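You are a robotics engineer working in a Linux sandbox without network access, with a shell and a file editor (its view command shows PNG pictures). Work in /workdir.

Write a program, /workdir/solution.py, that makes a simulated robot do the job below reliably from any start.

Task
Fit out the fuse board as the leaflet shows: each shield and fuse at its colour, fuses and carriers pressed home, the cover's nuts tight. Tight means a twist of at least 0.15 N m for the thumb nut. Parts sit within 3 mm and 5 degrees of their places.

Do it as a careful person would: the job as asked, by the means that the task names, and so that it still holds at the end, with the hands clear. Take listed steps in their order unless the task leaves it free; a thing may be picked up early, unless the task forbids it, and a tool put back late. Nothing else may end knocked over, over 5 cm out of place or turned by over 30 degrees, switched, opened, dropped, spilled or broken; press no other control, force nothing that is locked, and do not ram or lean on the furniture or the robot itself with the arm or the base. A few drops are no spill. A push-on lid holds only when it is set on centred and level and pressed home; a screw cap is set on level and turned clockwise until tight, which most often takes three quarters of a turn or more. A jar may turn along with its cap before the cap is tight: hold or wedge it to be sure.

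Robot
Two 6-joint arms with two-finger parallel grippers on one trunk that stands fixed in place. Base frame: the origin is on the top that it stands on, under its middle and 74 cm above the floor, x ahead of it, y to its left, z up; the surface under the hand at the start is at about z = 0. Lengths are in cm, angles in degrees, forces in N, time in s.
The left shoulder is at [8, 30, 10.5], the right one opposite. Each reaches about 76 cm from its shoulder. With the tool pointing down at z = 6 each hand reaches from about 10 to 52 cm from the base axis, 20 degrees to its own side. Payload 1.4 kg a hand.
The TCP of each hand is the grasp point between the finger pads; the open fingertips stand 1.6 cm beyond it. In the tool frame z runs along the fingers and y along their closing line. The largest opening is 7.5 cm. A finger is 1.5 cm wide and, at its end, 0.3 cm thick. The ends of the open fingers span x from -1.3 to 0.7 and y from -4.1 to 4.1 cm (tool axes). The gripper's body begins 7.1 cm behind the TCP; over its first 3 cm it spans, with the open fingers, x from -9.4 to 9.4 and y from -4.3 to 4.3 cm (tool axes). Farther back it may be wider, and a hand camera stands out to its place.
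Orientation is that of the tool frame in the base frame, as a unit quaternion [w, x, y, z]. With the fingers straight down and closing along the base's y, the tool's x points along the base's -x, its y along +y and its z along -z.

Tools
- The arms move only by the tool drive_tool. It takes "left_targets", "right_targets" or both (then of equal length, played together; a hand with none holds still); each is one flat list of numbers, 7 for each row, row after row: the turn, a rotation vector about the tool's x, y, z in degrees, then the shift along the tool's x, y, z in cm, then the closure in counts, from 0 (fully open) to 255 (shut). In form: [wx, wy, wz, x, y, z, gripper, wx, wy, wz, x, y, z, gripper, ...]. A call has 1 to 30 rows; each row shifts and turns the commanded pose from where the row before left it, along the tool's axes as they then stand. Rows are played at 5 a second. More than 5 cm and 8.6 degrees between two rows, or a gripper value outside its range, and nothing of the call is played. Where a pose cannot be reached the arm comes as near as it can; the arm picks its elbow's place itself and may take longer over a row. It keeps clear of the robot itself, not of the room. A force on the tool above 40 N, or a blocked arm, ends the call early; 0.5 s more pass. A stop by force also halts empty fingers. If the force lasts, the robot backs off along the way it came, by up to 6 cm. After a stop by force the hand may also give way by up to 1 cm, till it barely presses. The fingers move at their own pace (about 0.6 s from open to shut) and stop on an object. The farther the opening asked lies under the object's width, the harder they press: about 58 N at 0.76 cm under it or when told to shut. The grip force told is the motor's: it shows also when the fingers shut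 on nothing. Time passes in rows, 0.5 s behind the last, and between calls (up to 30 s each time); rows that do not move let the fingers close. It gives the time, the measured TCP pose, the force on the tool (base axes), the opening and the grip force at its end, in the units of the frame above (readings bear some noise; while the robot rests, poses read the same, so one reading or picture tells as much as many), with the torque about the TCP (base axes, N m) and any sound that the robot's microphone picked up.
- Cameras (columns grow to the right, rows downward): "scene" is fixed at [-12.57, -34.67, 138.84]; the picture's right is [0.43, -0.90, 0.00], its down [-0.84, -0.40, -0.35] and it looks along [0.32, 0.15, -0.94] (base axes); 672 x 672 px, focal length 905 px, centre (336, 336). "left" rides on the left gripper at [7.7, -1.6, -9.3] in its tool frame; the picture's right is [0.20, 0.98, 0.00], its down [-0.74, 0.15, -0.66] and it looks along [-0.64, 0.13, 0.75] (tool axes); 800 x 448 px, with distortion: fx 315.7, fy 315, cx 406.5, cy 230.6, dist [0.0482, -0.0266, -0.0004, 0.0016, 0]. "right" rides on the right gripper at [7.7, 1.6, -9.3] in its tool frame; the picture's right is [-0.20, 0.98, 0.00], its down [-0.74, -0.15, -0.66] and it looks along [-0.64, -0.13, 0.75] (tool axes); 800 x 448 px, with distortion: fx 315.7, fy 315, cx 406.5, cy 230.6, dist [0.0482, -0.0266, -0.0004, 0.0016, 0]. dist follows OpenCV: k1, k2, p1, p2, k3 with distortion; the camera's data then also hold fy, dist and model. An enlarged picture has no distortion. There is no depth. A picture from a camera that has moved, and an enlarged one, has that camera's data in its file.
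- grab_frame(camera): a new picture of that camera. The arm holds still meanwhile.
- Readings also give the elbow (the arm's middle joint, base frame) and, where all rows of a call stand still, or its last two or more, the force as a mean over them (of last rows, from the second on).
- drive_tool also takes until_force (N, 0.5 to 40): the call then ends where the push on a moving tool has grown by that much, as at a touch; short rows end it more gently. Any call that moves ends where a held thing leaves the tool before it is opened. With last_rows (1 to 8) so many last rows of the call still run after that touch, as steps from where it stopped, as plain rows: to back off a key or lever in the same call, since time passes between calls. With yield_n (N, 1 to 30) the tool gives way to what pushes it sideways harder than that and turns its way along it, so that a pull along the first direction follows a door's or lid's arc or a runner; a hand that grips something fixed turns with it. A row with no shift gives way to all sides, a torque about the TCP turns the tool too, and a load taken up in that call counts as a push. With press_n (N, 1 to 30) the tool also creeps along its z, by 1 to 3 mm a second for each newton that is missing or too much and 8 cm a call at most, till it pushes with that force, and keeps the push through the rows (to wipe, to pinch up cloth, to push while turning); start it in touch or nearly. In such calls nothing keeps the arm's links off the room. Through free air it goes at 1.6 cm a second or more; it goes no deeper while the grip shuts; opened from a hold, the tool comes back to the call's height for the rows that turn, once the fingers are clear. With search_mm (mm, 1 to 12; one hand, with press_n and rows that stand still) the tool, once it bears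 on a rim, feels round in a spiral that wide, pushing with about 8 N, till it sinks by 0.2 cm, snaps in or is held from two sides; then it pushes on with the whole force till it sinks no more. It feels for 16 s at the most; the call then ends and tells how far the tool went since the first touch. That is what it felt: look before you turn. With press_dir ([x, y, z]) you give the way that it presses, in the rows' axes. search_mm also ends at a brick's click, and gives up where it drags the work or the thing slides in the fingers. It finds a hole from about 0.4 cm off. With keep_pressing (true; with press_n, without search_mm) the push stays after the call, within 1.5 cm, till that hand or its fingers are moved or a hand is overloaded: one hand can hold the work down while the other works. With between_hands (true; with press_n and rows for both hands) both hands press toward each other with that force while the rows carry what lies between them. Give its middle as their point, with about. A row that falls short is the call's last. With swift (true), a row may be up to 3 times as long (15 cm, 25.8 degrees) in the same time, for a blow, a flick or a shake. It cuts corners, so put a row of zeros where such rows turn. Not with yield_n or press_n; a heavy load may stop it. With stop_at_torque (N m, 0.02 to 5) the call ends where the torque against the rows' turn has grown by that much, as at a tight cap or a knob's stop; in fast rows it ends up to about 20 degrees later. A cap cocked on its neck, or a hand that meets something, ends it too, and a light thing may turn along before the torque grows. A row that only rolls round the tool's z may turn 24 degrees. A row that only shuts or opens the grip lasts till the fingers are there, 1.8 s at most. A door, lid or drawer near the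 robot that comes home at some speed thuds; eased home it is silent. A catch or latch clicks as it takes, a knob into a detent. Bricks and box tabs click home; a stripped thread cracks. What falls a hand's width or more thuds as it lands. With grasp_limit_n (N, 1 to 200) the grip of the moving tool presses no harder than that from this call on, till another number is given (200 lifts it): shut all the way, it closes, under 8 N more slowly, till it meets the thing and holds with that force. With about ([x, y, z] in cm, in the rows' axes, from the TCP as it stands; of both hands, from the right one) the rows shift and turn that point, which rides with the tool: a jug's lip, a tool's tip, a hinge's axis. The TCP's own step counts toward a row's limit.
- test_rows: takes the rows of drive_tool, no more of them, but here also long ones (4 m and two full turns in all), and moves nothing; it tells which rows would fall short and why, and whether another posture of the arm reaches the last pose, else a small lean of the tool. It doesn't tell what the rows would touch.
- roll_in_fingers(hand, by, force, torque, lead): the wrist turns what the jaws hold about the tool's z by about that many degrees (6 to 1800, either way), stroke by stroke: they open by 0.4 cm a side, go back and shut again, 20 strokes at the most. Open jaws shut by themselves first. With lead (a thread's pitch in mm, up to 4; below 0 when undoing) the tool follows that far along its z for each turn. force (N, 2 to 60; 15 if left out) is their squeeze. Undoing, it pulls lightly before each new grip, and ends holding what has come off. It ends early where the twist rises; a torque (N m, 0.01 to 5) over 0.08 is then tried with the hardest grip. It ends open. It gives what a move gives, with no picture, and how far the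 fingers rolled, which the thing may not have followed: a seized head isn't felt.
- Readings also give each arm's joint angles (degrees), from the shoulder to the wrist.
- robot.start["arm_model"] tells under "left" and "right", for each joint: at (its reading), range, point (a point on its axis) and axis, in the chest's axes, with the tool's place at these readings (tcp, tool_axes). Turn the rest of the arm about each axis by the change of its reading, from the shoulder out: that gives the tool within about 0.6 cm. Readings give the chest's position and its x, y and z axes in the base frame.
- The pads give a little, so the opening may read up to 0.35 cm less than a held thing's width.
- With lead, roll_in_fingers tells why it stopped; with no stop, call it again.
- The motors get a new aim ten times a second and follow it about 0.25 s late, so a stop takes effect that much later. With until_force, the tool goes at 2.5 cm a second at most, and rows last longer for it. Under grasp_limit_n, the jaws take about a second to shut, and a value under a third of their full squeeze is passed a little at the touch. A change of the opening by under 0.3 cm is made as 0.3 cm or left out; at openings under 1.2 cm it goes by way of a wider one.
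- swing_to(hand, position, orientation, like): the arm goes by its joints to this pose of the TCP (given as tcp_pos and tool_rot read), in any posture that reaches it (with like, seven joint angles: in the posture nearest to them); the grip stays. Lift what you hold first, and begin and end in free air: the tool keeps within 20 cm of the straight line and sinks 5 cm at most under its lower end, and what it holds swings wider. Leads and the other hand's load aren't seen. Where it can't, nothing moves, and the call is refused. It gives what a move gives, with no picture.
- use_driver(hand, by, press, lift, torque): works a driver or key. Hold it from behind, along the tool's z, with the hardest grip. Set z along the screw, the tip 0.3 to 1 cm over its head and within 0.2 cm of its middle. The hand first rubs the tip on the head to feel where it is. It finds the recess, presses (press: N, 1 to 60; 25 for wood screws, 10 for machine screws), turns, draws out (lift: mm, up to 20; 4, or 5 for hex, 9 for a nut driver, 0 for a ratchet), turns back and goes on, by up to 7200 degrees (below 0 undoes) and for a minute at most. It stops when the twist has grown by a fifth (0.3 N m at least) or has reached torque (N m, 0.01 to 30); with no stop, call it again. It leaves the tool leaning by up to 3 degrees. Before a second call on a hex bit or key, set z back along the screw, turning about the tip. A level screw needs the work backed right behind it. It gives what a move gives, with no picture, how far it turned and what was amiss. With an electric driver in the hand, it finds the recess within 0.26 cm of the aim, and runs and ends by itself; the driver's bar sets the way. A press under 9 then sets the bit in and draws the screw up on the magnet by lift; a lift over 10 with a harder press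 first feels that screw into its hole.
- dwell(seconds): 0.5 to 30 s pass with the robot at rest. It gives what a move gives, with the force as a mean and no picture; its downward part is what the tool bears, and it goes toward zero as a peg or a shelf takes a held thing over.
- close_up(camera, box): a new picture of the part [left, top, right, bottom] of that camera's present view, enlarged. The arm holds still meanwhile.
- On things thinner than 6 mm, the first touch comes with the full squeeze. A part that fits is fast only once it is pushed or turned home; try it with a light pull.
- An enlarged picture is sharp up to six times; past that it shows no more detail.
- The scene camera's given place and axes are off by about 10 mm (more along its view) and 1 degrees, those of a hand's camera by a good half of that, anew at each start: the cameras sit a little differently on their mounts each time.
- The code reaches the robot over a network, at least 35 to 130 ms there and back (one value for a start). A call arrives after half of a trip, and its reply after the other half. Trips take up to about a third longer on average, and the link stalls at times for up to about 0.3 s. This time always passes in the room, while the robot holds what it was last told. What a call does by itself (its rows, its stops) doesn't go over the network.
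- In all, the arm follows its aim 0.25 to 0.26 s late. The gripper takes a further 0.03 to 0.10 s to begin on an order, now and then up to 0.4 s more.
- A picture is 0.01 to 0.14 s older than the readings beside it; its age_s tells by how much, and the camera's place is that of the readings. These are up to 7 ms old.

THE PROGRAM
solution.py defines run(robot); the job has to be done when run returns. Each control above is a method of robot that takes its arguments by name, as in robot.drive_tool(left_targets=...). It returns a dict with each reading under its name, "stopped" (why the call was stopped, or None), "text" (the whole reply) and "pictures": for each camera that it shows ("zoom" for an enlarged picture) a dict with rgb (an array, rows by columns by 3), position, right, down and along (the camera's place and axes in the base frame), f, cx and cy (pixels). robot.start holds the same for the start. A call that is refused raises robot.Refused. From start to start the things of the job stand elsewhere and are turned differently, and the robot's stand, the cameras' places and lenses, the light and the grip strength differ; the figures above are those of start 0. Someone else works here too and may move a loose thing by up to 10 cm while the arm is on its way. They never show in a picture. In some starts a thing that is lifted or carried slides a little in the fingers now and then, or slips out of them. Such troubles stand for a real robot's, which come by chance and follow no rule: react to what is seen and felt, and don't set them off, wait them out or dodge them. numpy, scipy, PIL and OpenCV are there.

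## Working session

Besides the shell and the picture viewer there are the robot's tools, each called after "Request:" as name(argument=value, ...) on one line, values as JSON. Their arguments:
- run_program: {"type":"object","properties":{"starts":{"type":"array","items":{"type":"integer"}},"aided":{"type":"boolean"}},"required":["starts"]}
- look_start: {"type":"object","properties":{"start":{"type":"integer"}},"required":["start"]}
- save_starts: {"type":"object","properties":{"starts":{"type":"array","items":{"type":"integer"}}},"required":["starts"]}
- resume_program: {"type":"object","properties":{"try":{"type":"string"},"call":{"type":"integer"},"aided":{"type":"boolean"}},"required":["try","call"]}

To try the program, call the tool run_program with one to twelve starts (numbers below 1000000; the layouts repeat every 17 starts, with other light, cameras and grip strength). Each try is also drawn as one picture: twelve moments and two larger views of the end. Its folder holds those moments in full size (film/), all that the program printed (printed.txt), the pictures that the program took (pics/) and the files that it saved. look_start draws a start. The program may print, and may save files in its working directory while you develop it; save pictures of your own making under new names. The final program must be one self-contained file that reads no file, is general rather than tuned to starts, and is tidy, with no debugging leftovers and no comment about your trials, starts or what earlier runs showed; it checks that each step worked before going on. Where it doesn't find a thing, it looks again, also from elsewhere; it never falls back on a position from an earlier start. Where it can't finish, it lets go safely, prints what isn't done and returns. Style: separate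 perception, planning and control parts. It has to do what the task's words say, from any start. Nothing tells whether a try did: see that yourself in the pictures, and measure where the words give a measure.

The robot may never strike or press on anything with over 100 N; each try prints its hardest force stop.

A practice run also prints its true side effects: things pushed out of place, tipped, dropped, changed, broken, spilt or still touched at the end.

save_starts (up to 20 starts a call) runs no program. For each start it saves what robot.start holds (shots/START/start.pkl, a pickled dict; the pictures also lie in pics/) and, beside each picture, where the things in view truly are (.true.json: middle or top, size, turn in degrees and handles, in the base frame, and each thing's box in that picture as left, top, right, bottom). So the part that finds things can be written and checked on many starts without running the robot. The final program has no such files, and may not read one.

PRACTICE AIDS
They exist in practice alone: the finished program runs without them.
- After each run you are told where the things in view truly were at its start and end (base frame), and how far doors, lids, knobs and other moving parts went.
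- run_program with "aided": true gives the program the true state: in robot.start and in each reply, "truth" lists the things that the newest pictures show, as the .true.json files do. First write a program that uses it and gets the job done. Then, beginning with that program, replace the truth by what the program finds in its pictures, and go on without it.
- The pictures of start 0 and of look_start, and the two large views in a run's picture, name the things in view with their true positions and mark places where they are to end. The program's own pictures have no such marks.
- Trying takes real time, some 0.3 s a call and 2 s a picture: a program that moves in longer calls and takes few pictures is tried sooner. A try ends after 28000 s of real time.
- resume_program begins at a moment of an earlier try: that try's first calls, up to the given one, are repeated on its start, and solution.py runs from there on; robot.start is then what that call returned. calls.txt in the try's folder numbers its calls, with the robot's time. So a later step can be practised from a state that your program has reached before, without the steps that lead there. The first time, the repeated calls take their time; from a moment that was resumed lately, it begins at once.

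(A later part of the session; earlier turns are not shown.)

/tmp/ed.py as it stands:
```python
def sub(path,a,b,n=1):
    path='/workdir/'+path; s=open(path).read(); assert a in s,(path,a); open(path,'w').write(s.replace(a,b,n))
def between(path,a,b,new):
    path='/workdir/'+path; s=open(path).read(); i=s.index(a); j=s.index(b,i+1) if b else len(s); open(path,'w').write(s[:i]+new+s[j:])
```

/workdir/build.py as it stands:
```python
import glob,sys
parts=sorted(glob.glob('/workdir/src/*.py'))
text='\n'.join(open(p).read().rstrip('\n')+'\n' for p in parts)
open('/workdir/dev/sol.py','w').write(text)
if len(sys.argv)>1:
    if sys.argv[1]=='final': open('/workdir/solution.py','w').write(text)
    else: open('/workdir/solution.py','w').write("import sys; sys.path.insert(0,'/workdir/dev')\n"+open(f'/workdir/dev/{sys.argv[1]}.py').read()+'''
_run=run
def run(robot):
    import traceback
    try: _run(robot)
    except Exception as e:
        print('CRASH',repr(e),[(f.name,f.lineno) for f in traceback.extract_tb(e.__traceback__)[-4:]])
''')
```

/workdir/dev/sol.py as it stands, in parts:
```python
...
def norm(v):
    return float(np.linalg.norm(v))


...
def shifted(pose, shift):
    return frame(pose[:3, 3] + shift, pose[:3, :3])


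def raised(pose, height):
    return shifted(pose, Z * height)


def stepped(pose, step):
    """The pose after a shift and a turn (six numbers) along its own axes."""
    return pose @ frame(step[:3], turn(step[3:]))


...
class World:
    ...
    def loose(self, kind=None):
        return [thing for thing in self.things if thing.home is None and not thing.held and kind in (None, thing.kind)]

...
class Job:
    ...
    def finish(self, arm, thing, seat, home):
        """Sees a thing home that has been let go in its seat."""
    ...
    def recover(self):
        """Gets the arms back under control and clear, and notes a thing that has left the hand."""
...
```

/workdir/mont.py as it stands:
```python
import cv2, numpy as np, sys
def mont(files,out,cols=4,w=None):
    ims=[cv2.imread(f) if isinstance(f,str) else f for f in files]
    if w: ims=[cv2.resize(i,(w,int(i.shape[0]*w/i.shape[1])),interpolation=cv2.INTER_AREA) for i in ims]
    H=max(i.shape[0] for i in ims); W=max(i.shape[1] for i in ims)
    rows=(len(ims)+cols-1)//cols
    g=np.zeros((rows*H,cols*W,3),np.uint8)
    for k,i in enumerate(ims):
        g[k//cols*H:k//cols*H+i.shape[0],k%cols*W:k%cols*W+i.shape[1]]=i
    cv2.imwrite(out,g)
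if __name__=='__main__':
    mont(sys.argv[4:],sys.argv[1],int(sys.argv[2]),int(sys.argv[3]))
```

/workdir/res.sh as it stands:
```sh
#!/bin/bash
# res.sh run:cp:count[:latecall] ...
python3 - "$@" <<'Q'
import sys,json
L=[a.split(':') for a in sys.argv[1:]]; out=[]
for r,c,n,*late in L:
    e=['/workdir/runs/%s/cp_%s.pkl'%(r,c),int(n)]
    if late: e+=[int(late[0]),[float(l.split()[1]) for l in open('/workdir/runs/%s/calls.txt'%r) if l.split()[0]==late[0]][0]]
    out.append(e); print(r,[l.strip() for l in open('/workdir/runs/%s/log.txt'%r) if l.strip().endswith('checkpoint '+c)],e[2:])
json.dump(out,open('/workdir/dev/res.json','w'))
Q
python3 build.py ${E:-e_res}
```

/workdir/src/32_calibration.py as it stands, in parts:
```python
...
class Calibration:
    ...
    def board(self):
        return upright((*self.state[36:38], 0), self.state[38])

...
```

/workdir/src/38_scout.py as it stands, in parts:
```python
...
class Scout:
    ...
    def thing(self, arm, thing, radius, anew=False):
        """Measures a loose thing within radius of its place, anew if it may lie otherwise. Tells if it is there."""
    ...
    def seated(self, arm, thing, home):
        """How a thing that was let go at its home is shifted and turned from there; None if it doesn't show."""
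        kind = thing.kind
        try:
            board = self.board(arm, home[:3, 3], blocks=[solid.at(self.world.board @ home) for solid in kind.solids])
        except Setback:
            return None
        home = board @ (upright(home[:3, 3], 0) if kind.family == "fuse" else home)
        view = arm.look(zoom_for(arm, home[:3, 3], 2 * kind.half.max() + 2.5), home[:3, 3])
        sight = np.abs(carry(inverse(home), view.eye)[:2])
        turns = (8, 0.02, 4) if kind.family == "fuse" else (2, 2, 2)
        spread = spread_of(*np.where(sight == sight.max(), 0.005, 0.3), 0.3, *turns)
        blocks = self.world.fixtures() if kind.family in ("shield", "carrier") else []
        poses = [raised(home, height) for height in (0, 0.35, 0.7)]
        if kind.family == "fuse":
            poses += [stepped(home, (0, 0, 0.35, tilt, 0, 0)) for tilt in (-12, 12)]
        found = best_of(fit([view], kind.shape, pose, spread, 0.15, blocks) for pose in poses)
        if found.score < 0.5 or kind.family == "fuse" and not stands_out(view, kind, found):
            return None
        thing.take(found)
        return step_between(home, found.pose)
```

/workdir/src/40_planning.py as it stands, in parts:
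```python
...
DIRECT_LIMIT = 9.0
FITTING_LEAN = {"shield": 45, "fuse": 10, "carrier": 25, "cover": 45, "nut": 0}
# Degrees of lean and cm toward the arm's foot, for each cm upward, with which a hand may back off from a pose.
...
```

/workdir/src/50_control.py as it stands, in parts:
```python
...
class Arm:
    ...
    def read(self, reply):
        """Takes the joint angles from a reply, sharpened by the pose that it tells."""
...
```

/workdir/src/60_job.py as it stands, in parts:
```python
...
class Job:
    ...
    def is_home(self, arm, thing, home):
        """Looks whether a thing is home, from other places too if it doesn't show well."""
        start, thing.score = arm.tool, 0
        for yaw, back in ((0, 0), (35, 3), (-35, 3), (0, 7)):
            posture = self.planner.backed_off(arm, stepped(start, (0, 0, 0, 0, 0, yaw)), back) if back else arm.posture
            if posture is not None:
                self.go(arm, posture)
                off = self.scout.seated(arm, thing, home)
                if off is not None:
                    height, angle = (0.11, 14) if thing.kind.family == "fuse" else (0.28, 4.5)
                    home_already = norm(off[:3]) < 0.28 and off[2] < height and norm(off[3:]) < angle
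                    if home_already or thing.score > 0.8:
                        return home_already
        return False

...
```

```bash
cd /workdir && awk -F'[][]' '$2>=1060 && $2<=1400' runs/074_start150/log.txt | grep -v "lower 2" | cut -c1-170 | head -70; ls runs/074_start150/dbg/* | grep -E "/1[0-3][0-9][0-9]_.*(held|seated)" | tr '\n' ' ' | sed 's/runs.074_start150.dbg.//g'
```

```text
[1061]    shut  z 3.20 F [-0.16  0.16  0.03] w 4.61
[1063]    held r 0.88 [ 21.41 -23.64   3.84] slope 0.5 yaw 37.7 grip [-0.06 -0.02  1.59 -0.27 -0.11 -0.26] w 4.61
[1076]    observe 0.0s 
[1077]    held r 0.94 [20.08  0.05  7.97] slope 0.2 yaw -0.1 grip [-0.06 -0.02  1.6  -0.27 -0.   -0.19] w 4.61
[1083]    lower 0.84 z 3.23 F [1.  1.5 4.8] w 4.61
[1089]    choose carrier [20.04  0.04  1.59] left cost 0.5 open 6.2 skew 0 lean 0 direct
[1095]    observe 0.2s 
[1096]    thing l 0.97 [20.17 -0.5   1.82] slope 0.5 yaw -0.0 carrier -> [20.17 -0.48  1.77] 0 -0 0.97
[1100]    thing l 0.97 [20.1  -0.51  1.67] slope 0.3 yaw 0.1 carrier -> [20.09 -0.5   1.65] 0 0 0.97
[1106]    shut  z 3.36 F [-0.21  1.4   0.07] w 4.58
[1108]    held l 0.96 [19.98 -0.57  3.88] slope 0.6 yaw 0.0 grip [ 0.15  0.01  1.73 -0.09  0.09  0.02] w 4.58
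[1114]    board l 0.92 [33.87 19.51 -0.14] slope 0.2 yaw -90.8 off [ 0.02  0.03 -0.12  0.06 -0.14 -0.  ] B [ 33.81  19.54 -90.74]
[1115]    held l 0.95 [33.64 14.57 10.53] slope 0.5 yaw -90.8 grip [ 0.15  0.01  1.72 -0.1   0.   -0.11] w 4.58
[1118]    board l 0.97 [33.82 19.54 -0.15] slope 0.2 yaw -90.8 off [ 0.    0.01 -0.12  0.04 -0.16 -0.04] B [ 33.81  19.54 -90.74]
[1119]    held l 0.95 [33.73 14.44 10.04] slope 0.1 yaw -90.7 grip [ 0.15  0.01  1.72 -0.14 -0.03 -0.12] w 4.58
[1131]    board l 0.96 [33.85 19.61 -0.1 ] slope 0.1 yaw -90.6 off [-0.04  0.03 -0.08  0.02 -0.08  0.09] B [ 33.81  19.54 -90.74]
[1132]    held l 0.96 [34.05 14.31  9.86] slope 0.7 yaw -90.9 grip [ 0.15  0.01  1.72 -0.13  0.   -0.13] w 4.58
[1137]    board l 0.96 [33.79 19.56 -0.11] slope 0.1 yaw -90.8 off [-0.01 -0.01 -0.09 -0.03 -0.1  -0.05] B [ 33.81  19.54 -90.74]
[1138]    held l 0.94 [33.83 14.63 10.  ] slope 0.2 yaw -90.4 grip [ 0.15  0.01  1.72 -0.13  0.02 -0.13] w 4.58
[1181]    board l 0.96 [33.83 19.55 -0.06] slope 0.1 yaw -90.8 off [-0.01  0.01 -0.05  0.06 -0.08 -0.03] B [ 33.81  19.54 -90.75]
[1182]    held l 0.94 [33.73 14.56 10.18] slope 0.5 yaw -90.9 grip [ 0.15  0.01  1.72 -0.13 -0.03 -0.09] w 4.58
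[1232]    board l 0.97 [33.79 19.48 -0.08] slope 0.1 yaw -90.9 off [ 0.04 -0.01 -0.07  0.05 -0.08 -0.1 ] B [ 33.81  19.54 -90.75]
[1233]    held l 0.96 [33.97 14.44 10.19] slope 0.7 yaw -90.7 grip [ 0.15  0.01  1.72 -0.09 -0.02 -0.13] w 4.58
[1238]    board l 0.97 [33.83 19.56 -0.05] slope 0.1 yaw -90.7 off [-0.01  0.01 -0.05  0.05 -0.09  0.01] B [ 33.82  19.54 -90.75]
[1239]    held l 0.95 [33.75 14.41 10.1 ] slope 0.1 yaw -90.9 grip [ 0.15  0.01  1.72 -0.08 -0.04 -0.11] w 4.58
[1281]    board l 0.97 [33.81 19.56 -0.05] slope 0.1 yaw -90.7 off [-0.01 -0.01 -0.04  0.04 -0.07  0.01] B [ 33.82  19.54 -90.75]
[1282]    held l 0.95 [33.82 14.49 10.24] slope 0.3 yaw -90.9 grip [ 0.15  0.01  1.72 -0.08 -0.05 -0.12] w 4.58
[1331] !! Trying again: the carrier won't go on
[1332]    held l 0.96 [33.63 14.75  9.83] slope 0.3 yaw -90.9 grip [ 0.15  0.01  1.72 -0.12 -0.12 -0.11] w 4.58
[1337]    board l 0.92 [33.88 19.55 -0.02] slope 0.3 yaw -90.8 off [-0.01  0.04 -0.03  0.22 -0.02 -0.05] B [ 33.81  19.54 -90.75]
[1338]    held l 0.95 [33.81 14.52 10.74] slope 0.1 yaw -90.7 grip [ 0.15  0.01  1.72 -0.09 -0.05 -0.09] w 4.58
[1343]    board l 0.97 [33.86 19.54 -0.01] slope 0.1 yaw -90.8 off [-0.    0.02 -0.01  0.1  -0.06 -0.01] B [ 33.81  19.54 -90.75]
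[1344]    held l 0.95 [33.84 14.38 10.23] slope 0.5 yaw -90.7 grip [ 0.15  0.01  1.72 -0.1  -0.07 -0.12] w 4.58
[1356]    board l 0.97 [33.81 19.57 -0.06] slope 0.1 yaw -90.7 off [-0.02 -0.   -0.05  0.05 -0.11  0.03] B [ 33.81  19.54 -90.75]
[1357]    held l 0.94 [34.16 14.11 10.05] slope 1.2 yaw -91.2 grip [ 0.15  0.01  1.72 -0.11 -0.   -0.14] w 4.58
[1361]    board l 0.96 [33.82 19.57 -0.  ] slope 0.1 yaw -90.7 off [-0.02  0.   -0.01  0.06 -0.05  0.  ] B [ 33.81  19.54 -90.75]
[1362]    held l 0.94 [33.74 14.44 10.04] slope 0.1 yaw -90.9 grip [ 0.15  0.01  1.72 -0.12 -0.05 -0.11] w 4.58
[1378]    lower 0.66 z 9.08 F [ 0.8 -2.7  6.9] w 4.58
[1379]    press  z 8.29 F [-0.34 -0.11 27.08] w 4.58
[1380]    press  z 8.55 F [ 0.31 -1.07  4.01] w 4.58
[1388]    press  z 9.87 F [-1.21  0.27 24.37] w 0.0
[1389]    press  z 10.01 F [-0.46 -0.8   2.97] w 0.0
[1393]    board l 0.97 [33.77 19.54 -0.03] slope 0.2 yaw -90.8 off [ 0.   -0.02 -0.02 -0.08 -0.1  -0.02] B [ 33.82  19.54 -90.75]
[1394]    seated l 0.75 [33.73 14.45  6.81] slope 2.6 yaw -89.9 
[1394] >> seated carrier [-0.   -0.    0.02  1.08 -2.35  0.87] [([32.5, 14.9, 6.8], -90.0, 0, [5.2, 8.4])]
[1394] checkpoint greencarrier
[1394] == cover t 0
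[1394]    choose cover [ 40.89 -10.42   2.6 ] left cost 3.1 open 6.5 skew 0 lean 30 direct
[1399]    observe 0.7s 
[1400]    thing l 0.97 [ 40.82 -10.76   2.55] slope 0.2 yaw 95.0 cover -> [ 40.81 -10.75   2.56] 0 95 0.97
1004_33_held.jpg 1012_36_held.jpg 1017_39_held.jpg 1046_42_seated.jpg 1063_46_held.jpg 1077_48_held.jpg 1108_52_held.jpg 1115_55_held.jpg 1119_58_held.jpg 1132_61_held.jpg 1138_64_held.jpg 1182_67_held.jpg 1233_70_held.jpg 1239_73_held.jpg 1282_76_held.jpg 1332_77_held.jpg 1338_80_held.jpg 1344_83_held.jpg 1357_86_held.jpg 1362_89_held.jpg 1394_92_seated.jpg 
```

```bash
cd /workdir && grep -n "seated green fuse" runs/074_start150/log.txt | cut -c1-200; awk -F'[][]' '$2>=1138 && $2<=1193' runs/074_start150/log.txt | grep lower;  python3 mont.py v/a.png 3 640 $(ls runs/074_start150/dbg/* | grep -E "/(1137|1138|1282|1362)_") $(ls runs/074_start150/dbg/* | grep seated | sed -n 13,13p); grep -c "lower" runs/07[0-4]*/log.txt | tr '\n' ' ' | sed 's/runs.//g;s/.log.txt//g'
```

```text
254:[814] >> seated green fuse [ 0.   -0.04  0.12 -4.36 -0.   -2.61] [([32.5, 14.9, 7.1], 90.0, 2, [6.2, 8.0])]
260:[829] >> seated green fuse [ 0.   -0.03 -0.01 -2.27  0.15 -1.38] [([32.5, 14.9, 7.0], 90.0, 0, [6.2, 7.8])]
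[1149]    lower 2.13 z 10.47 F [ 0.2 -1.2  4.5] w 4.58
[1156]    lower 2.12 z 10.46 F [ 1.8 -1.1  2.8] w 4.58
[1163]    lower 2.23 z 10.57 F [ 1.4 -3.6  7.8] w 4.58
[1170]    lower 2.25 z 10.59 F [ 2.3 -1.5  7.2] w 4.58
[1177]    lower 2.26 z 10.60 F [0.1 0.6 3.9] w 4.58
[1193]    lower 2.21 z 10.59 F [ 0.7 -0.3  6. ] w 4.58
070_start128:30 070_start129:28 070_start130:64 070_start131:6 070_start132:53 070_start133:25 070_start134:18 070_start135:37 071_start136:43 071_start137:39 071_start138:33 071_start139:34 071_start140:23 071_start141:16 072_start140:1 073_start142:29 073_start143:31 073_start144:32 073_start145:26 073_start146:25 073_start147:24 073_start148:34 073_start155:27 074_start149:35 074_start150:59 074_start151:49 074_start152:27 074_start153:30 074_start154:38 074_start156:26 074_start157:30 
```

View /workdir/v/a.png

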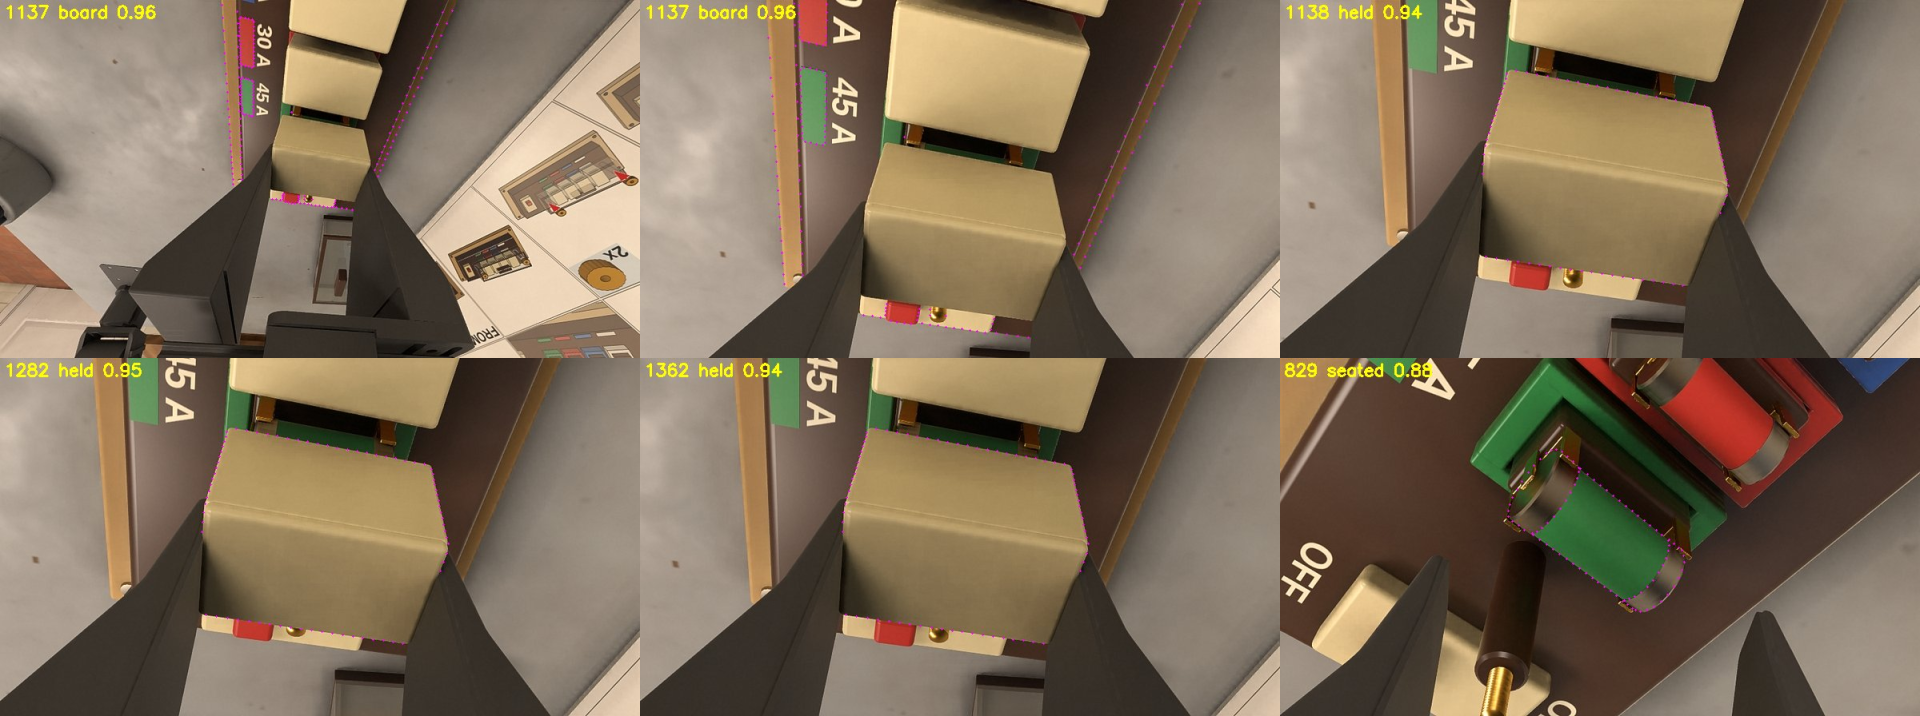

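```bash
cd /workdir && cat > dev/t50.py <<'E'
import re,glob,collections
R=collections.defaultdict(list)
for d in sorted(glob.glob('/workdir/runs/06[6-9]*')+glob.glob('/workdir/runs/07*')):
    try: L=open(d+'/log.txt').read().split('\n')
    except: continue
    cur=[]
    for l in L:
        if '==' in l: cur=[]
        m=re.search(r'lower ([\d.]+) z ([\d.]+)',l)
        if m and float(m[2])>5.5: cur.append(float(m[1]))
        if 'checkpoint' in l and 'fuse' not in l and 'survey' not in l: R[l.split()[-1]].append((len(cur),d[-12:],cur))
for k in R:
    n=sorted(r[0] for r in R[k]); print(k,len(n),'mean %.1f'%(sum(n)/len(n)),n[-14:])
for r in R['greencarrier']:
    if r[0]>3: print(r[1],r[2])
E
python3 dev/t50.py; grep -n "def lower" -A32 src/50_control.py; grep -n "def settle" -A16 src/50_control.py
```

```text
whiteshield 41 mean 1.1 [1, 1, 1, 1, 1, 1, 1, 1, 1, 1, 2, 2, 2, 3]
blueshield 42 mean 1.1 [1, 1, 1, 1, 1, 1, 1, 1, 1, 1, 1, 2, 2, 2]
redshield 42 mean 1.1 [1, 1, 1, 1, 1, 1, 1, 1, 1, 1, 1, 1, 2, 5]
greenshield 42 mean 2.5 [2, 2, 2, 3, 3, 3, 4, 4, 4, 4, 8, 10, 10, 11]
whitecarrier 39 mean 1.1 [1, 1, 1, 1, 1, 1, 1, 1, 1, 1, 1, 1, 2, 4]
bluecarrier 39 mean 1.2 [1, 1, 1, 1, 1, 1, 1, 1, 2, 2, 2, 2, 3, 3]
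redcarrier 39 mean 1.2 [1, 1, 1, 1, 1, 1, 1, 1, 1, 2, 2, 2, 3, 3]
greencarrier 36 mean 4.6 [4, 4, 4, 5, 5, 6, 6, 7, 8, 8, 9, 10, 25, 26]
cover 36 mean 2.0 [1, 1, 1, 1, 1, 2, 2, 2, 2, 3, 3, 5, 8, 20]
leftnut 34 mean 2.1 [2, 2, 2, 2, 2, 2, 2, 2, 2, 2, 2, 2, 3, 4]
rightnut 32 mean 2.0 [2, 2, 2, 2, 2, 2, 2, 2, 2, 2, 2, 2, 2, 3]
067_start117 [0.59, 0.6, 0.62, 0.65, 0.63, 1.02, 2.08, 1.93, 1.94, 0.63]
067_start120 [2.22, 2.22, 2.14, 2.23, 2.2, 2.19, 2.2, 0.72]
067_start123 [2.06, 2.19, 2.17, 0.67]
069_start125 [2.18, 2.22, 2.22, 2.21, 2.22, 2.21, 2.77, 2.2, 0.67]
069_start126 [2.28, 2.19, 2.12, 2.18, 2.17, 0.65]
070_start129 [2.2, 2.23, 2.13, 2.2, 2.21, 0.72]
070_start132 [2.26, 2.24, 2.21, 2.15, 2.24, 2.15, 2.27, 2.26, 2.28, 2.16, 2.29, 2.26, 2.27, 2.27, 2.17, 2.16, 2.26, 2.25, 2.13, 2.26, 2.15, 2.24, 2.27, 2.24, 2.25, 0.74]
070_start135 [2.29, 2.19, 2.11, 2.1, 2.19, 2.19, 0.63]
071_start136 [2.15, 2.14, 2.15, 2.14, 2.23, 2.23, 2.11, 0.71]
071_start139 [2.06, 2.04, 2.14, 0.6]
073_start145 [2.18, 2.07, 2.25, 2.23, 0.77]
073_start148 [2.22, 2.18, 2.18, 2.18, 0.75]
074_start150 [2.25, 2.13, 2.12, 2.23, 2.25, 2.26, 2.21, 2.19, 2.1, 2.12, 2.21, 2.21, 2.22, 2.12, 2.07, 2.21, 2.11, 2.21, 2.22, 2.23, 2.21, 2.22, 2.23, 2.2, 0.66]
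074_start151 [2.02, 2.12, 2.12, 0.62]
172:    def lower(self, pose, stride=0.35, give=0.38):
173-        """Sinks straight to a pose, unless something holds the tool up. Tells how far above the pose it stays."""
174-        height = self.tool[2, 3] - pose[2, 3]
175-        for level in np.linspace(height, 0, 2 + int(abs(height) / stride))[1:]:
176-            self.glide(raised(pose, level), 0.4)
177-            before, height = height, self.tool[2, 3] - pose[2, 3]
178-            if height - level > give + 0.3 * (self.force[2] < 1.5) and before - height < 0.4 * stride:
179-                break
180-        return height
181-
182-    def press(self, force, steps=5):
183-        """Leans on what the tool touches with a force (base axes), by bending the joints' springs."""
184-        jacobian = self.kin.jacobian(self.joints)[1][:3]
185-        push = np.degrees(jacobian.T @ force / 100) / STIFFNESS
186-        self.drive([self.aim + self.push + (push - self.push) * (k + 1) / steps for k in range(steps)], 3.5, 2)
187-        self.push = push
188-
189-    def push_down(self, force):
190-        """Presses down till about that force is felt, however far the thing gives, and lets up again."""
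191-        asked = force
192-        for _ in range(3):
193-            if not self.manages(self.press, -Z * asked) or self.force[2] > force - 2.5:
194-                break
195-            asked += min(force - self.force[2], 9)
196-        self.manages(self.press, -Z * (2 + asked - force) * self.push.any())
197-
198-    def open_to(self, width):
199-        self.closure = float(np.clip(255 * (1 - width / WIDEST), 0, 255))
200-        self.manages(self.drive, [], 3.5, 2)
201-
202-    def shut(self, squeeze):
203-        """Shuts the fingers. The joints' springs are eased, or the first touch would set the arm sliding."""
204-        self.closure, eased = 255, self.joints + (self.usual_lag[1] - self.usual_lag[-1]) / 2
156:    def settle(self, pose, tolerance=0.05, tries=3):
157-        """Creeps onto a nearby pose in free air."""
158-        for _ in range(tries):
159-            if close(self.tool, pose, tolerance, 15 * tolerance):
160-                return
161-            before = self.aim
162-            self.glide(pose)
163-            self.learn_lag(before)
164-
165-    def rise(self, height):
166-        """Goes straight up by a height, or by as much of it as the arm reaches."""
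167-        for share in (1, 0.6, 0.3):
168-            pose = raised(self.tool, height * share)
169-            if self.kin.margin(self.kin.solve(pose, self.posture)) > 0.5:
170-                return self.glide(pose, 0.7)
171-
172-    def lower(self, pose, stride=0.35, give=0.38):
```

```bash
cd /workdir && cat > /tmp/e.py <<'E'
import sys; sys.path.insert(0,'/workdir/dev')
from ed import *
sub('src/38_scout.py','''        poses = [raised(home, height) for height in (0, 0.35, 0.7)]
        if kind.family == "fuse":
            poses += [stepped(home, (0, 0, 0.35, tilt, 0, 0)) for tilt in (-12, 12)]
''','''        poses = [raised(home, height) for height in (0, 0.35, 0.7)]
        if kind.family == "fuse":    # it may also lie too far along, or with one end up
            poses += [stepped(home, (0, 0, 0.35, tilt, 0, 0)) for tilt in (-24, -12, 12, 24)]
            poses = [shifted(pose, home[:3, 1] * along) for along in (0, -0.3, 0.3) for pose in poses]
''')
sub('src/60_job.py','''                    height, angle = (0.11, 14) if thing.kind.family == "fuse" else (0.28, 4.5)
                    home_already = norm(off[:3]) < 0.28 and off[2] < height and norm(off[3:]) < angle
                    if home_already or thing.score > 0.8:
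                        return home_already
''','''                    height, angle, score = (0.11, 11.5, 0.66) if thing.kind.family == "fuse" else (0.28, 4.5, 0.5)
                    home_already = norm(off[:3]) < 0.28 and off[2] < height and norm(off[3:]) < angle
                    if thing.score > (score if home_already else 0.8):
                        return home_already
''')
sub('src/40_planning.py','FITTING_LEAN = {"shield": 45,','FITTING_LEAN = {"shield": 30,')
E
python3 /tmp/e.py; grep -n "def take" -A8 src/36_world.py; ./res.sh 074_start152:greenshield:1; grep -n "^ *50[0-9]\|^ *48[0-9]" runs/074_start152/calls.txt | head -30 | cut -c1-100
```

```text
40:    def take(self, found):
41-        """Takes a new pose; of those that look the same, the one that is turned least from the last."""
42-        pose = straightened(self.kind, found.pose)
43-        yaw = bearing(self.pose[:3, 0] @ pose[:3, :3])
44-        yaw = yaw if self.kind is NUT else 180 * round(yaw / 180)
45-        self.pose, self.score = straightened(self.kind, stepped(pose, (0, 0, 0, 0, 0, yaw))), found.score
46-
47-    @property
48-    def place(self):
074_start152 ['[408] checkpoint greenshield'] []
480:480 548.2 s drive_tool
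481:481 550.2 s drive_tool
482:482 550.3 s close_up
483:483 550.4 s close_up
484:484 551.1 s close_up
485:485 552.2 s drive_tool
486:486 553.4 s drive_tool
487:487 554.4 s drive_tool
488:488 556.0 s drive_tool
489:489 557.0 s drive_tool
500:500 569.3 s swing_to
501:501 571.1 s drive_tool
502:502 571.2 s close_up
503:503 571.3 s close_up
504:504 571.5 s close_up
505:505 572.5 s swing_to
506:506 575.7 s drive_tool
507:507 575.9 s test_rows
508:508 576.8 s swing_to
509:509 583.5 s drive_tool
```

```bash
cd /workdir && cat > dev/hook.py <<'E'
if S['calls']==499:
    seat=todo[0]; arm=job.arms[1]; thing=job.world.loose(seat.kind)[0]; thing.pose=job.world.board@seat.home; thing.score=.9
    try: job.finish(arm,thing,seat,seat.home); todo=[]
    except Setback as e: log('!! hook',e); job.world.upset.add(seat.kind); job.recover()
E
./res.sh 074_start152:greenshield:1:499 074_start152:greenshield:1
```

```text
074_start152 ['[408] checkpoint greenshield'] [499, 568.4]
074_start152 ['[408] checkpoint greenshield'] []
```

Request:
resume_program(try="074_start152", call=499, aided=true)

```text
start 152: the program ran to its end; ended at 1028 s after 325 calls; force stops 0; side effects: none; picture: runs/075_start152/film.png
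truly, at the start (base frame, cm): white fuse shield middle [51.6, 3.0, 0.5], turned 85.0 degrees; blue fuse shield middle [37.9, -13.6, 0.5], turned -110.0 degrees; red fuse shield middle [36.1, 13.2, 0.5], turned -10.0 degrees; green fuse shield middle [38.1, -3.8, 0.5], turned -77.0 degrees; fuse cover middle [55.1, -55.4, 2.6], turned -18.0 degrees; white cartridge fuse middle [30.8, 0.4, 0.3], turned 161.0 degrees; blue cartridge fuse middle [17.0, -20.5, 0.5], turned -32.0 degrees; red cartridge fuse middle [13.7, -0.2, 0.6], turned -37.0 degrees; green cartridge fuse middle [32.1, -1.9, 0.8], turned -22.0 degrees; fuse carrier middle [11.8, -46.1, 1.6], turned 88.0 degrees; fuse carrier middle [34.6, -53.8, 1.6], turned 104.0 degrees; fuse carrier middle [41.4, -53.2, 1.6], turned -18.0 degrees; fuse carrier middle [8.0, -59.8, 1.6], turned -144.0 degrees; thumb nut middle [38.7, 20.2, 0.7], turned 167.0 degrees; thumb nut middle [16.6, 15.2, 0.7], turned 16.0 degrees; fuse board leaflet middle [52.9, -23.2, 13.3], turned -89.0 degrees
truly, at the end (base frame, cm): white fuse shield middle [32.5, -24.9, 4.7], turned -90.0 degrees; blue fuse shield middle [32.5, -28.3, 4.7], turned 90.0 degrees; red fuse shield middle [32.5, -31.7, 4.7], turned 90.0 degrees; green fuse shield middle [32.6, -35.1, 4.7], turned 90.0 degrees; fuse cover middle [55.1, -55.4, 2.6], turned -18.0 degrees; white cartridge fuse middle [20.2, -55.8, 0.3], turned -179.0 degrees; blue cartridge fuse middle [17.0, -20.5, 0.5], turned -32.0 degrees; red cartridge fuse middle [13.7, -0.2, 0.6], turned -37.0 degrees; green cartridge fuse middle [32.1, -1.9, 0.8], turned -22.0 degrees; fuse carrier middle [11.8, -46.1, 1.6], turned 88.0 degrees; fuse carrier middle [34.6, -53.8, 1.6], turned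 104.0 degrees; fuse carrier middle [41.4, -53.2, 1.6], turned -18.0 degrees; fuse carrier middle [8.0, -59.8, 1.6], turned -144.0 degrees; thumb nut middle [38.7, 20.2, 0.7], turned 167.0 degrees; thumb nut middle [16.6, 15.2, 0.7], turned 16.0 degrees
["[604] !! Trying again: the white fuse isn't where it was", '[673] !! Trying again: no hand can take the white fuse', "[718] !! Trying again: the white fuse isn't where it was", "[733] !! Trying again: the white fuse isn't where it was", '[755] !! Trying again: the white fuse has gone', "[756] !! Trying again: the white fuse can't be found", '[779] !! Trying again: the white fuse has gone', "[822] !! Stopped the white fuse couldn't be fitted"]
```

```bash
cd /workdir; cut -c1-190 runs/075_start152/log.txt | grep -v " board r\| board l" | head -100
```

```text
[501] == white fuse t 570
[501]    choose white fuse [29.81 -0.25  0.32] right cost 4.4 open 3.3 skew 0 lean 5 direct
[509]    observe 1.2s white fuse [29.8, -0.2, 0.3] 0.20
[510]    thing r 0.42 [29.41 -3.22  0.39] slope 57.3 yaw -58.2 white fuse -> [29.81 -0.25  0.32] 0 160 0.20
[510] !! Trying again: the white fuse isn't where it was
[514]    observe 2.3s 
[515]    observe 0.6s 
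[516]    observe 1.7s 
[517]    observe 0.8s 
[530]    observe 3.7s 
[544]    observe 2.8s 
[558]    observe 3.4s 
[563]    observe 1.2s 
[564]    observe 1.0s 
[565]    observe 0.0s 
[566]    observe 1.0s 
[569]    observe 1.4s 
[570]    observe 1.3s 
[571]    observe 0.1s 
[572]    observe 0.2s 
[575]    observe 0.8s 
[576]    observe 0.0s 
[577]    observe 1.0s 
[578]    observe 0.8s 
[581]    observe 0.2s 
[582]    observe 0.7s 
[583]    observe 0.3s 
[584]    observe 1.0s 
[587]    observe 0.0s 
[588]    observe 0.0s 
[589]    observe 0.2s 
[590]    observe 0.1s 
[593]    observe 0.2s 
[594]    observe 0.2s 
[595]    observe 0.8s white fuse [15.9, -20.0, 0.3] 0.69
[596]    observe 0.2s 
[599]    choose white fuse [ 15.87 -20.     0.32] right cost 11.9 open 3.9 skew 0 lean 0 relay
[603]    observe 0.5s white fuse [15.9, -20.0, 0.3] 0.20
[604]    thing r 0.66 [ 15.06 -20.86   0.8 ] slope 55.3 yaw 1.0 white fuse -> [ 15.87 -20.     0.32] 0 143 0.20
[604] !! Trying again: the white fuse isn't where it was
[608]    observe 0.6s 
[609]    observe 0.2s carrier [32.7, -52.9, 1.6] 0.93
[610]    observe 0.2s 
[611]    observe 0.0s 
[614]    observe 1.1s 
[615]    observe 0.2s 
[616]    observe 2.6s 
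[617]    observe 1.2s 
[620]    observe 1.7s 
[621]    observe 1.2s 
[622]    observe 0.1s 
[623]    observe 0.2s 
[626]    observe 0.1s 
[627]    observe 0.2s 
[628]    observe 1.5s 
[629]    observe 0.5s 
[632]    observe 0.5s 
[633]    observe 0.0s 
[634]    observe 3.1s 
[635]    observe 1.2s 
[640]    observe 1.2s nut [37.3, 19.8, 0.7] 0.95
[641]    observe 0.0s 
[642]    observe 0.0s 
[643]    observe 0.0s 
[646]    observe 0.0s 
[647]    observe 0.0s 
[648]    observe 0.0s 
[649]    observe 0.0s 
[652]    observe 0.0s 
[653]    observe 0.0s 
[654]    observe 0.0s 
[655]    observe 0.0s 
[658]    observe 0.0s 
[659]    observe 0.0s 
[660]    observe 0.0s 
[661]    observe 0.0s 
[664]    observe 0.0s 
[665]    observe 0.0s 
[666]    observe 0.0s 
[667]    observe 0.0s 
[670]    observe 1.3s 
[671]    observe 1.0s white fuse [49.1, -2.5, 0.3] 0.72
[672]    observe 1.1s 
[673]    observe 0.2s 
[673] !! Trying again: no hand can take the white fuse
[677]    observe 1.3s 
[678]    observe 0.1s 
[679]    observe 0.9s 
[680]    observe 0.0s 
[683]    observe 2.2s 
[684]    observe 1.2s 
[685]    observe 1.8s 
[686]    observe 1.1s 
[689]    observe 0.0s 
[690]    observe 0.0s 
[691]    observe 0.5s 
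[692]    observe 0.0s 
[695]    observe 1.1s 
[696]    observe 1.2s 
[697]    observe 0.1s 
```

```bash
cd /workdir && cat src/36_world.py; sed -n 1,165p src/34_detect.py
```

```text
def straightened(kind, pose):
    """A pose with the turn that the thing's symmetry leaves free chosen so that its z points up."""
    place, rotation = pose[:3, 3], pose[:3, :3]
    if kind.family == "fuse":
        across = unit(np.cross(rotation[:, 1], Z))
        return frame(place, np.column_stack([across, rotation[:, 1], np.cross(across, rotation[:, 1])]))
    if kind.family == "shield" and rotation[2, 2] < 0:
        return stepped(pose, (0, 0, 0, 0, 180, 0))
    if kind is NUT and abs(rotation[2, 2]) < 0.6:    # on its edge
        across = unit(np.cross(rotation[:, 2], Z))
        return frame(place, np.column_stack([np.cross(across, rotation[:, 2]), across, rotation[:, 2]]))
    return pose


def slope(pose):
    return math.degrees(math.acos(np.clip(pose[2, 2], -1, 1)))


def toppled(kind, pose):
    return bool(kind.falls) and slope(pose) > 55


def settled(kind, pose):
    """The pose on the table that a tilted thing comes to rest in."""
    if not toppled(kind, pose):
        return upright((*pose[:2, 3], kind.height), bearing(pose[:3, 0]))
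    plumb = pose[:3, np.abs(pose[2, :3]).argmax()]
    rotation = Rotation.align_vectors(Z * np.sign(plumb[2]), plumb)[0].as_matrix() @ pose[:3, :3]
    return frame((*pose[:2, 3], kind.rise(rotation)), rotation)


class Thing:
    """A loose thing. Its score tells how well its place is borne out; at 0 it has to be found again."""

    def __init__(self, kind, found):
        self.kind, self.home, self.held = kind, None, False
        self.pose, self.score = straightened(kind, found.pose), found.score

    def take(self, found):
        """Takes a new pose; of those that look the same, the one that is turned least from the last."""
        pose = straightened(self.kind, found.pose)
        yaw = bearing(self.pose[:3, 0] @ pose[:3, :3])
        yaw = yaw if self.kind is NUT else 180 * round(yaw / 180)
        self.pose, self.score = straightened(self.kind, stepped(pose, (0, 0, 0, 0, 0, yaw))), found.score

    @property
    def place(self):
        return self.pose[:3, 3]

    @property
    def on_table(self):
        return slope(self.pose) < self.kind.flat and self.place[2] < self.kind.height + 0.3

    @property
    def toppled(self):
        return toppled(self.kind, self.pose)

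    @property
    def ready(self):
        """Whether it lies so that it can be taken straight to its seat."""
        return self.on_table if self.kind.family == "fuse" else not self.toppled

    def bodies(self):
        return [solid.at(self.pose) for solid in self.kind.solids]

    def moved_to(self, pose):
        return Thing(self.kind, Fit(pose, None, 1.0))


class World:
    """What is known about the board, the leaflet and the loose things."""

    def __init__(self, calibration):
        self.calibration, self.leaflet, self.things = calibration, None, []
        self.filled, self.misses = {}, []
        self.upset = set()    # kinds with which something has gone wrong, so that they may have toppled

    @property
    def board(self):
        return self.calibration.board

    def loose(self, kind=None):
        return [thing for thing in self.things if thing.home is None and not thing.held and kind in (None, thing.kind)]

    def fitted(self):
        return [thing for thing in self.things if thing.home is not None]

    def fit_in(self, thing, seat, home):
        thing.home, thing.score, self.filled[seat.name] = home, 1.0, thing

    def miss(self, thing):
        """Notes that a close look didn't show a thing where it was taken to be."""
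        thing.score = 0
        self.misses.append((thing.kind, thing.place.copy()))

    def false_alarm(self, kind, found):
        return sum(other is kind and norm(place - found.pose[:3, 3]) < 3 for other, place in self.misses) > 1

    def missing(self, kind):
        return kind.count - sum(thing.kind is kind and thing.score > 0 for thing in self.things)

    def fitted_bodies(self, board=None):
        board = self.board if board is None else board
        return [solid.at(board @ thing.home) for thing in self.fitted() for solid in thing.kind.solids]

    def fixtures(self):
        """The bodies that stay where they are."""
        bodies = BOARD.shape.bodies(self.board) + self.fitted_bodies()
        return bodies + (LEAFLET.shape.bodies(self.leaflet) if self.leaflet is not None else [])

    def known(self, kind=None):
        return [thing for thing in self.loose(kind) if thing.score > 0]

    def burden(self, thing):
        """A fuse that lies on top of a thing, or None."""
        for other in self.known():
            if other.kind.family == "fuse" and thing.kind.family != "fuse" and other.place[2] > thing.place[2]:
                if (np.abs(carry(inverse(thing.pose), other.place)[:2]) < thing.kind.half[:2] + 0.2).all():
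                    return other
        return None

    def bearer(self, thing):
        """The loose thing that a fuse lies on or leans on, or None."""
        others = [other for other in self.known() if other.kind.family != "fuse" and thing.kind.family == "fuse"]
        return next((other for other in others if not thing.on_table
                     and clearance(thing.place[None], other.bodies()) < thing.kind.height + 1), None)

    def shapes(self, but=None):
        """The bodies of the fixtures and of the larger loose things."""
        return self.fixtures() + [body for thing in self.known() if thing is not but and thing.kind.family != "fuse"
                                  for body in thing.kind.shape.bodies(thing.pose)]

    def beds(self, kind):
        """The places on which a fuse may lie in the rest's cradles, and on or in the board's clips."""
        cradles = [(*place[:2], CRADLE_FLOOR) for rest in self.known(REST) for place in carry(rest.pose, CRADLES)]
        clips = grid([slot_x(slot) for slot in range(4)], [0], [CLIP_FLOOR, CLIP_FLOOR + mouth(kind)])
        return np.array([*cradles, *carry(self.board, clips)])

    def grounded(self, kind, found, view, doubt):
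        """A fit, moved along its line of sight to where something bears it, if that is within doubt."""
        pose = straightened(kind, found.pose)
        if slope(pose) < kind.flat or toppled(kind, pose):
            pose = frame(pose[:3, 3], settled(kind, pose)[:3, :3])
        height, pixel = kind.rise(pose), view.pixels(pose[:3, 3])
        options = [frame(view.ground(pixel, height), pose[:3, :3])]
        if kind.family == "fuse" and slope(pose) < kind.flat:
            bodies, axis = self.shapes(), np.outer(np.linspace(-1, 1, 9), Y * kind.half[1])
            for body in bodies:
                on_top = frame(view.ground(pixel, body.corners[:, 2].max() + height), pose[:3, :3])
                options += [on_top] * bool(clearance(carry(on_top, axis - Z * height), [body]) < 0.3)
            beds = [(bed, frame(view.ground(pixel, bed[2] + height), pose[:3, :3])) for bed in self.beds(kind)]
            bedded = [each for bed, each in beds if norm((bed - each[:3, 3])[:2]) < 0.5]
            options = bedded or [each for each in options if clearance(carry(each, axis), bodies) > 0] or options
        nearest = min(options, key=lambda each: abs(each[2, 3] - pose[2, 3] - 0.25 * kind.depth_doubt))
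        return found._replace(pose=nearest if abs(nearest[2, 3] - pose[2, 3]) < doubt else pose)

    def observe(self, view, around=None, radius=None, level=0):
        """Finds the loose things at about a level in a view, or within radius of a place, and updates their poses."""
        plan, blocks, taken = Plan(view, level + PLAN_HEIGHT, around, radius, self.board), self.fixtures(), {}
        for kind in LOOSE[bool(level):]:
            if self.loose(kind) or self.missing(kind):
                same = taken.setdefault(kind.colour, [])
                alike = [thing.kind.hull.at(thing.pose) for thing in self.known()
                         if thing.score > 0.2 and thing.kind.colour in ALIKE.get(kind.colour, ())]
                expected = [thing.place for thing in self.known(kind) if plan.should_show(thing, blocks)]
                fits = detect(plan, kind, blocks, same + alike, expected, kind in self.upset)
                fits = [found for found in fits if not self.false_alarm(kind, found)]
                doubt = 0.4 + 0.035 * view.eye[2]
                self.merge(kind, [self.grounded(kind, found, view, doubt) for found in fits], plan, blocks)
                same += [kind.hull.at(found.pose) for found in fits]

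    def merge(self, kind, fits, plan, blocks):
        known = self.loose(kind)
        while known and fits:
            thing, index = min(itertools.product(known, range(len(fits))),
                               key=lambda pair: norm(pair[0].place - fits[pair[1]].pose[:3, 3]))
            if norm(thing.place - fits[index].pose[:3, 3]) > 4.5:
                break
            found = fits.pop(index)
            known_better = thing.toppled and thing.score > 0.8 and norm(thing.place - found.pose[:3, 3]) < 1
            doubt = 0.15 if abs(thing.place[2] - found.pose[2, 3]) < 1.5 else -0.02
            if found.score > thing.score - doubt and not known_better:
                thing.take(found)
            known.remove(thing)
        for thing in known:
            if plan.should_show(thing, blocks):
                thing.score = min(thing.score, 0.2)
        for found in fits:
            weakest = min(known, key=lambda thing: thing.score, default=None)
            if sum(thing.kind is kind for thing in self.things) < kind.count:
                self.things.append(Thing(kind, found))
            elif weakest is not None and (weakest.score < found.score - 0.1 or kind.count == 1 and found.score > 0.85):
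                weakest.take(found)
                known.remove(weakest)

CELL = 0.2
PLAN_HEIGHT = 0.9    # above what the things lie on
TABLE = ((0.0, 68.0), (-88.0, 88.0))
TABLE_REACH = 63    # how far the table goes on to either side of the board
ALIKE = {"white": ["cream"], "brass": ["cream", "wood"]}


def ramp(value, low, high):
    return np.clip((value - low) / (high - low), 0, 1)


def stitch(whole, tiles):
    """One sharp view from a whole picture and from enlargements of its parts, given row by row."""
    count, size = len(tiles), whole["rgb"].shape[0]
    part, rows = size // count, []
    for j, row in enumerate(tiles):
        rows.append([])
        for i, tile in enumerate(row):
            small = cv2.resize(tile["rgb"], (part, part), interpolation=cv2.INTER_AREA) + 1.0
            ratio = (whole["rgb"][j * part:(j + 1) * part, i * part:(i + 1) * part] + 1.0) / small
            rows[-1].append(cv2.transform(tile["rgb"], np.diag(np.median(ratio, axis=(0, 1)))))
    first = tiles[0][0]
    rgb = np.vstack([np.hstack(row) for row in rows])
    return View(rgb, first["f"], (first["cx"], first["cy"]), camera_pose(first))


class Plan:
    """A view laid flat onto a level plane, with how much each cell of it shows of each colour."""

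    def __init__(self, view, height, around=None, radius=None, board=None):
        self.view, self.height = view, height
        limits = np.array(TABLE)
        if around is not None:
            limits = np.clip(np.array(around)[:2, None] + (-radius, radius), limits[:, :1] - 8, limits[:, 1:])
        self.xs, self.ys = (np.arange(low, high + CELL, CELL) for low, high in limits)
        points = np.stack(np.broadcast_arrays(self.xs[:, None], self.ys[None, :], height), axis=-1)
        local = view.local(points)
        pixels = view.project(local)
        self.shown = (local[..., 2] > 2) & ((pixels > 0) & (pixels < view.size - 1)).all(-1)
        if board is not None:
            self.shown &= np.abs(self.ys - board[1, 3]) < TABLE_REACH
        log = view.sample(pixels)
        light, red, blue = log.mean(-1), log[..., 0] - log[..., 1], log[..., 2] - log[..., 1]
        grey = self.shown & (np.abs(red) < 0.22) & (np.abs(blue) < 0.25)
        if grey.sum() > 100:
            grey &= light > np.percentile(light[grey], 75) - 0.5
            red, blue = red - np.median(red[grey]), blue - np.median(blue[grey])
            grey &= np.hypot(red, blue) < 0.08
        lighter = light - self.surroundings(light, grey)
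        self.colours = {
            "white": ramp(lighter, 0.05, 0.2) * ramp(np.hypot(red, blue), 0.2, 0.12),
            "blue": ramp(blue - red, 0.35, 0.6),
            "red": ramp(red, 0.55, 0.8),
            "green": ramp(-red, 0.2, 0.4) * ramp(-blue, 0.0, 0.15),
            "cream": ramp(-blue, 0.07, 0.14) * ramp(-blue, 0.55, 0.45) * ramp(np.abs(red), 0.2, 0.13),
            "brass": ramp(-blue, 0.25, 0.55) * ramp(red, 0.55, 0.45) * ramp(red, -0.15, -0.05),
            "wood": ramp(-blue, 0.2, 0.35) * ramp(red, 0.1, 0.18) * ramp(red, 0.5, 0.4),
            "brown": ramp(red, 0.08, 0.2) * ramp(-lighter, 0.25, 0.5),
            "dark": ramp(-lighter, 0.2, 0.5) * ramp(red, 0.02, 0.1)}

    @staticmethod
    def surroundings(light, grey):
        """How light the bare table is round each cell."""
        weight = grey.astype(np.float32)
        mean = (light * weight).sum() / (weight.sum() + 1e-3)
        return (blur(light * weight, 3.0) + 0.02 * mean) / (blur(weight, 3.0) + 0.02)

    def should_show(self, thing, blocks):
        """Whether a thing's place and all round it show clearly."""
        corners = thing.place + grid((-1, 1), (-1, 1), [0]) * (thing.kind.half.max() + 1.5)
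        within = ((corners[:, :2] > (self.xs[0], self.ys[0])) & (corners[:, :2] < (self.xs[-1], self.ys[-1]))).all()
        sharp = abs(thing.place[2] - self.height) < 2 and self.view.scale(thing.place) > 11
        return within and sharp and self.view.shows(corners, blocks, 12).all()

    def spots(self, colour, size, least, most):
        """Places where a patch of the colour, about size cm across, stands out; the clearest first."""
        share = (self.colours[colour] * self.shown).astype(np.float32)
        response = blur(share, 0.35 * size) - blur(share, 0.9 * size)
        window = np.ones((2 * round(0.3 * size / CELL) + 1,) * 2, np.uint8)
        rows, columns = np.nonzero((response == cv2.dilate(response, window)) & (response > least))
        order = np.argsort(-response[rows, columns])[:most]
        return np.c_[self.xs[rows[order]], self.ys[columns[order]], np.full(len(order), self.height)]


def blur(image, size):
    """A plan blurred over size cm."""
    shrink = max(1, int(size / CELL / 3))
    small = cv2.resize(image, None, fx=1 / shrink, fy=1 / shrink, interpolation=cv2.INTER_AREA)
    small = cv2.GaussianBlur(small, (0, 0), size / CELL / shrink)
    return cv2.resize(small, image.shape[::-1], interpolation=cv2.INTER_CUBIC)


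# How to seek each family: size of its patch of colour, least response, yaws to try, radius and grain of the scan,
# and the score that is enough.
Search = namedtuple("Search", "size least yaws radius grain enough")
SEARCHES = {
    "board": Search(16, 0.08, range(-135, -44, 5), 6.0, 0.35, 0.33),
    "rest": Search(8, 0.08, range(0, 180, 8), 4.0, 0.3, 0.55),
    "cover": Search(12, 0.025, range(0, 180, 5), 5.0, 0.25, 0.55),
    "carrier": Search(4, 0.1, range(0, 180, 12), 1.5, 0.18, 0.65),
    "shield": Search(4.5, 0.05, range(0, 180, 12), 1.5, 0.15, 0.62),
    "nut": Search(2.2, 0.1, [0], 0.8, 0.12, 0.4),
    "fuse": Search(1.6, 0.04, range(0, 180, 15), 0.5, 0.1, 0.58)}
ROUGHLY_FLAT = spread_of(1, 1, 1, 3, 3, 10)
ANY_SLOPE = spread_of(1, 1, 1.2, 15, 1, 15)
ANY_TURN = spread_of(1, 1, 1, 6, 6, 6)


def lying_poses(kind, spot):
    return [upright(spot, yaw) for yaw in SEARCHES[kind.family].yaws]


def leaning_poses(spot):
    return [frame(spot, turn(Z * yaw) @ turn(X * tilt))
            for tilt, step in ((28, 24), (55, 30), (88, 360)) for yaw in range(0, 360, step)]


def hollowness(view, pose, blocks):
    """How much the brightness steps at the rim of a carrier's top or underside; None if neither shows."""
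    eye = carry(inverse(pose), view.eye)
    rim = np.vstack([grid((-1.2, 1.2), np.linspace(-1.5, 1.5, 7), [0]),
                     grid(np.linspace(-0.6, 0.6, 4), (-2.12, 2.12), [0])])
    level = Z * np.sign(eye[2]) * CARRIER_HALF[2]
    outer, inner = carry(pose, rim + level), carry(pose, np.clip(rim, (-0.7, -1.6, 0), (0.7, 1.6, 0)) + level)
    shown = view.shows(outer, blocks) & view.shows(inner, blocks)
    if shown.sum() < 12 or abs(unit(eye - level)[2]) * view.scale(pose[:3, 3]) < 8:
        return None
    return np.median(np.abs((view.colours(outer) - view.colours(inner))[shown].mean(1)))


def vetted(view, kind, found, blocks):
    """A fit that is checked for what its outline doesn't tell."""
    if kind is CARRIER:
        step = hollowness(view, found.pose, blocks)
        if step is not None and (step > 0.24) == (carry(inverse(found.pose), view.eye)[2] > 0):
            return found._replace(pose=stepped(found.pose, (0, 0, 0, 0, 180, 0)))
    if kind.family == "fuse" and not fuse_like(view, kind, found, blocks):
        return found._replace(score=0.55 * found.score)
    return found


def facing_side(view, kind, found):
    """The point on a fuse's waist that faces the camera, in the fuse's frame."""
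    return unit(carry(inverse(found.pose), view.eye) * (1, 0, 1)) * kind.half[0]


def body_colours(view, kind, found):
    points = facing_side(view, kind, found) + np.outer(np.linspace(-1, 1, 9), Y * (kind.half[1] - 0.62))
    return view.colours(carry(found.pose, points))


def fuse_like(view, kind, found, blocks):
    """Whether a fuse's fit shows an even body between two metal caps."""
    light = body_colours(view, kind, found).mean(1)
    likely = kind.colour != "white" or np.median(np.abs(light - np.median(light))) < 0.1
    arc = np.array([turn(Y * angle) @ facing_side(view, kind, found) for angle in (-45, -22, 0, 22, 45)])
    for way in (-Y, Y):
        cap, body = (carry(found.pose, arc + way * (kind.half[1] - back)) for back in (0.25, 0.75))
        shown = view.shows(cap, blocks)
        if shown.any() and np.linalg.norm(view.colours(cap) - view.colours(body), axis=1)[shown].mean() < 0.17:
            likely = False
    return likely
```

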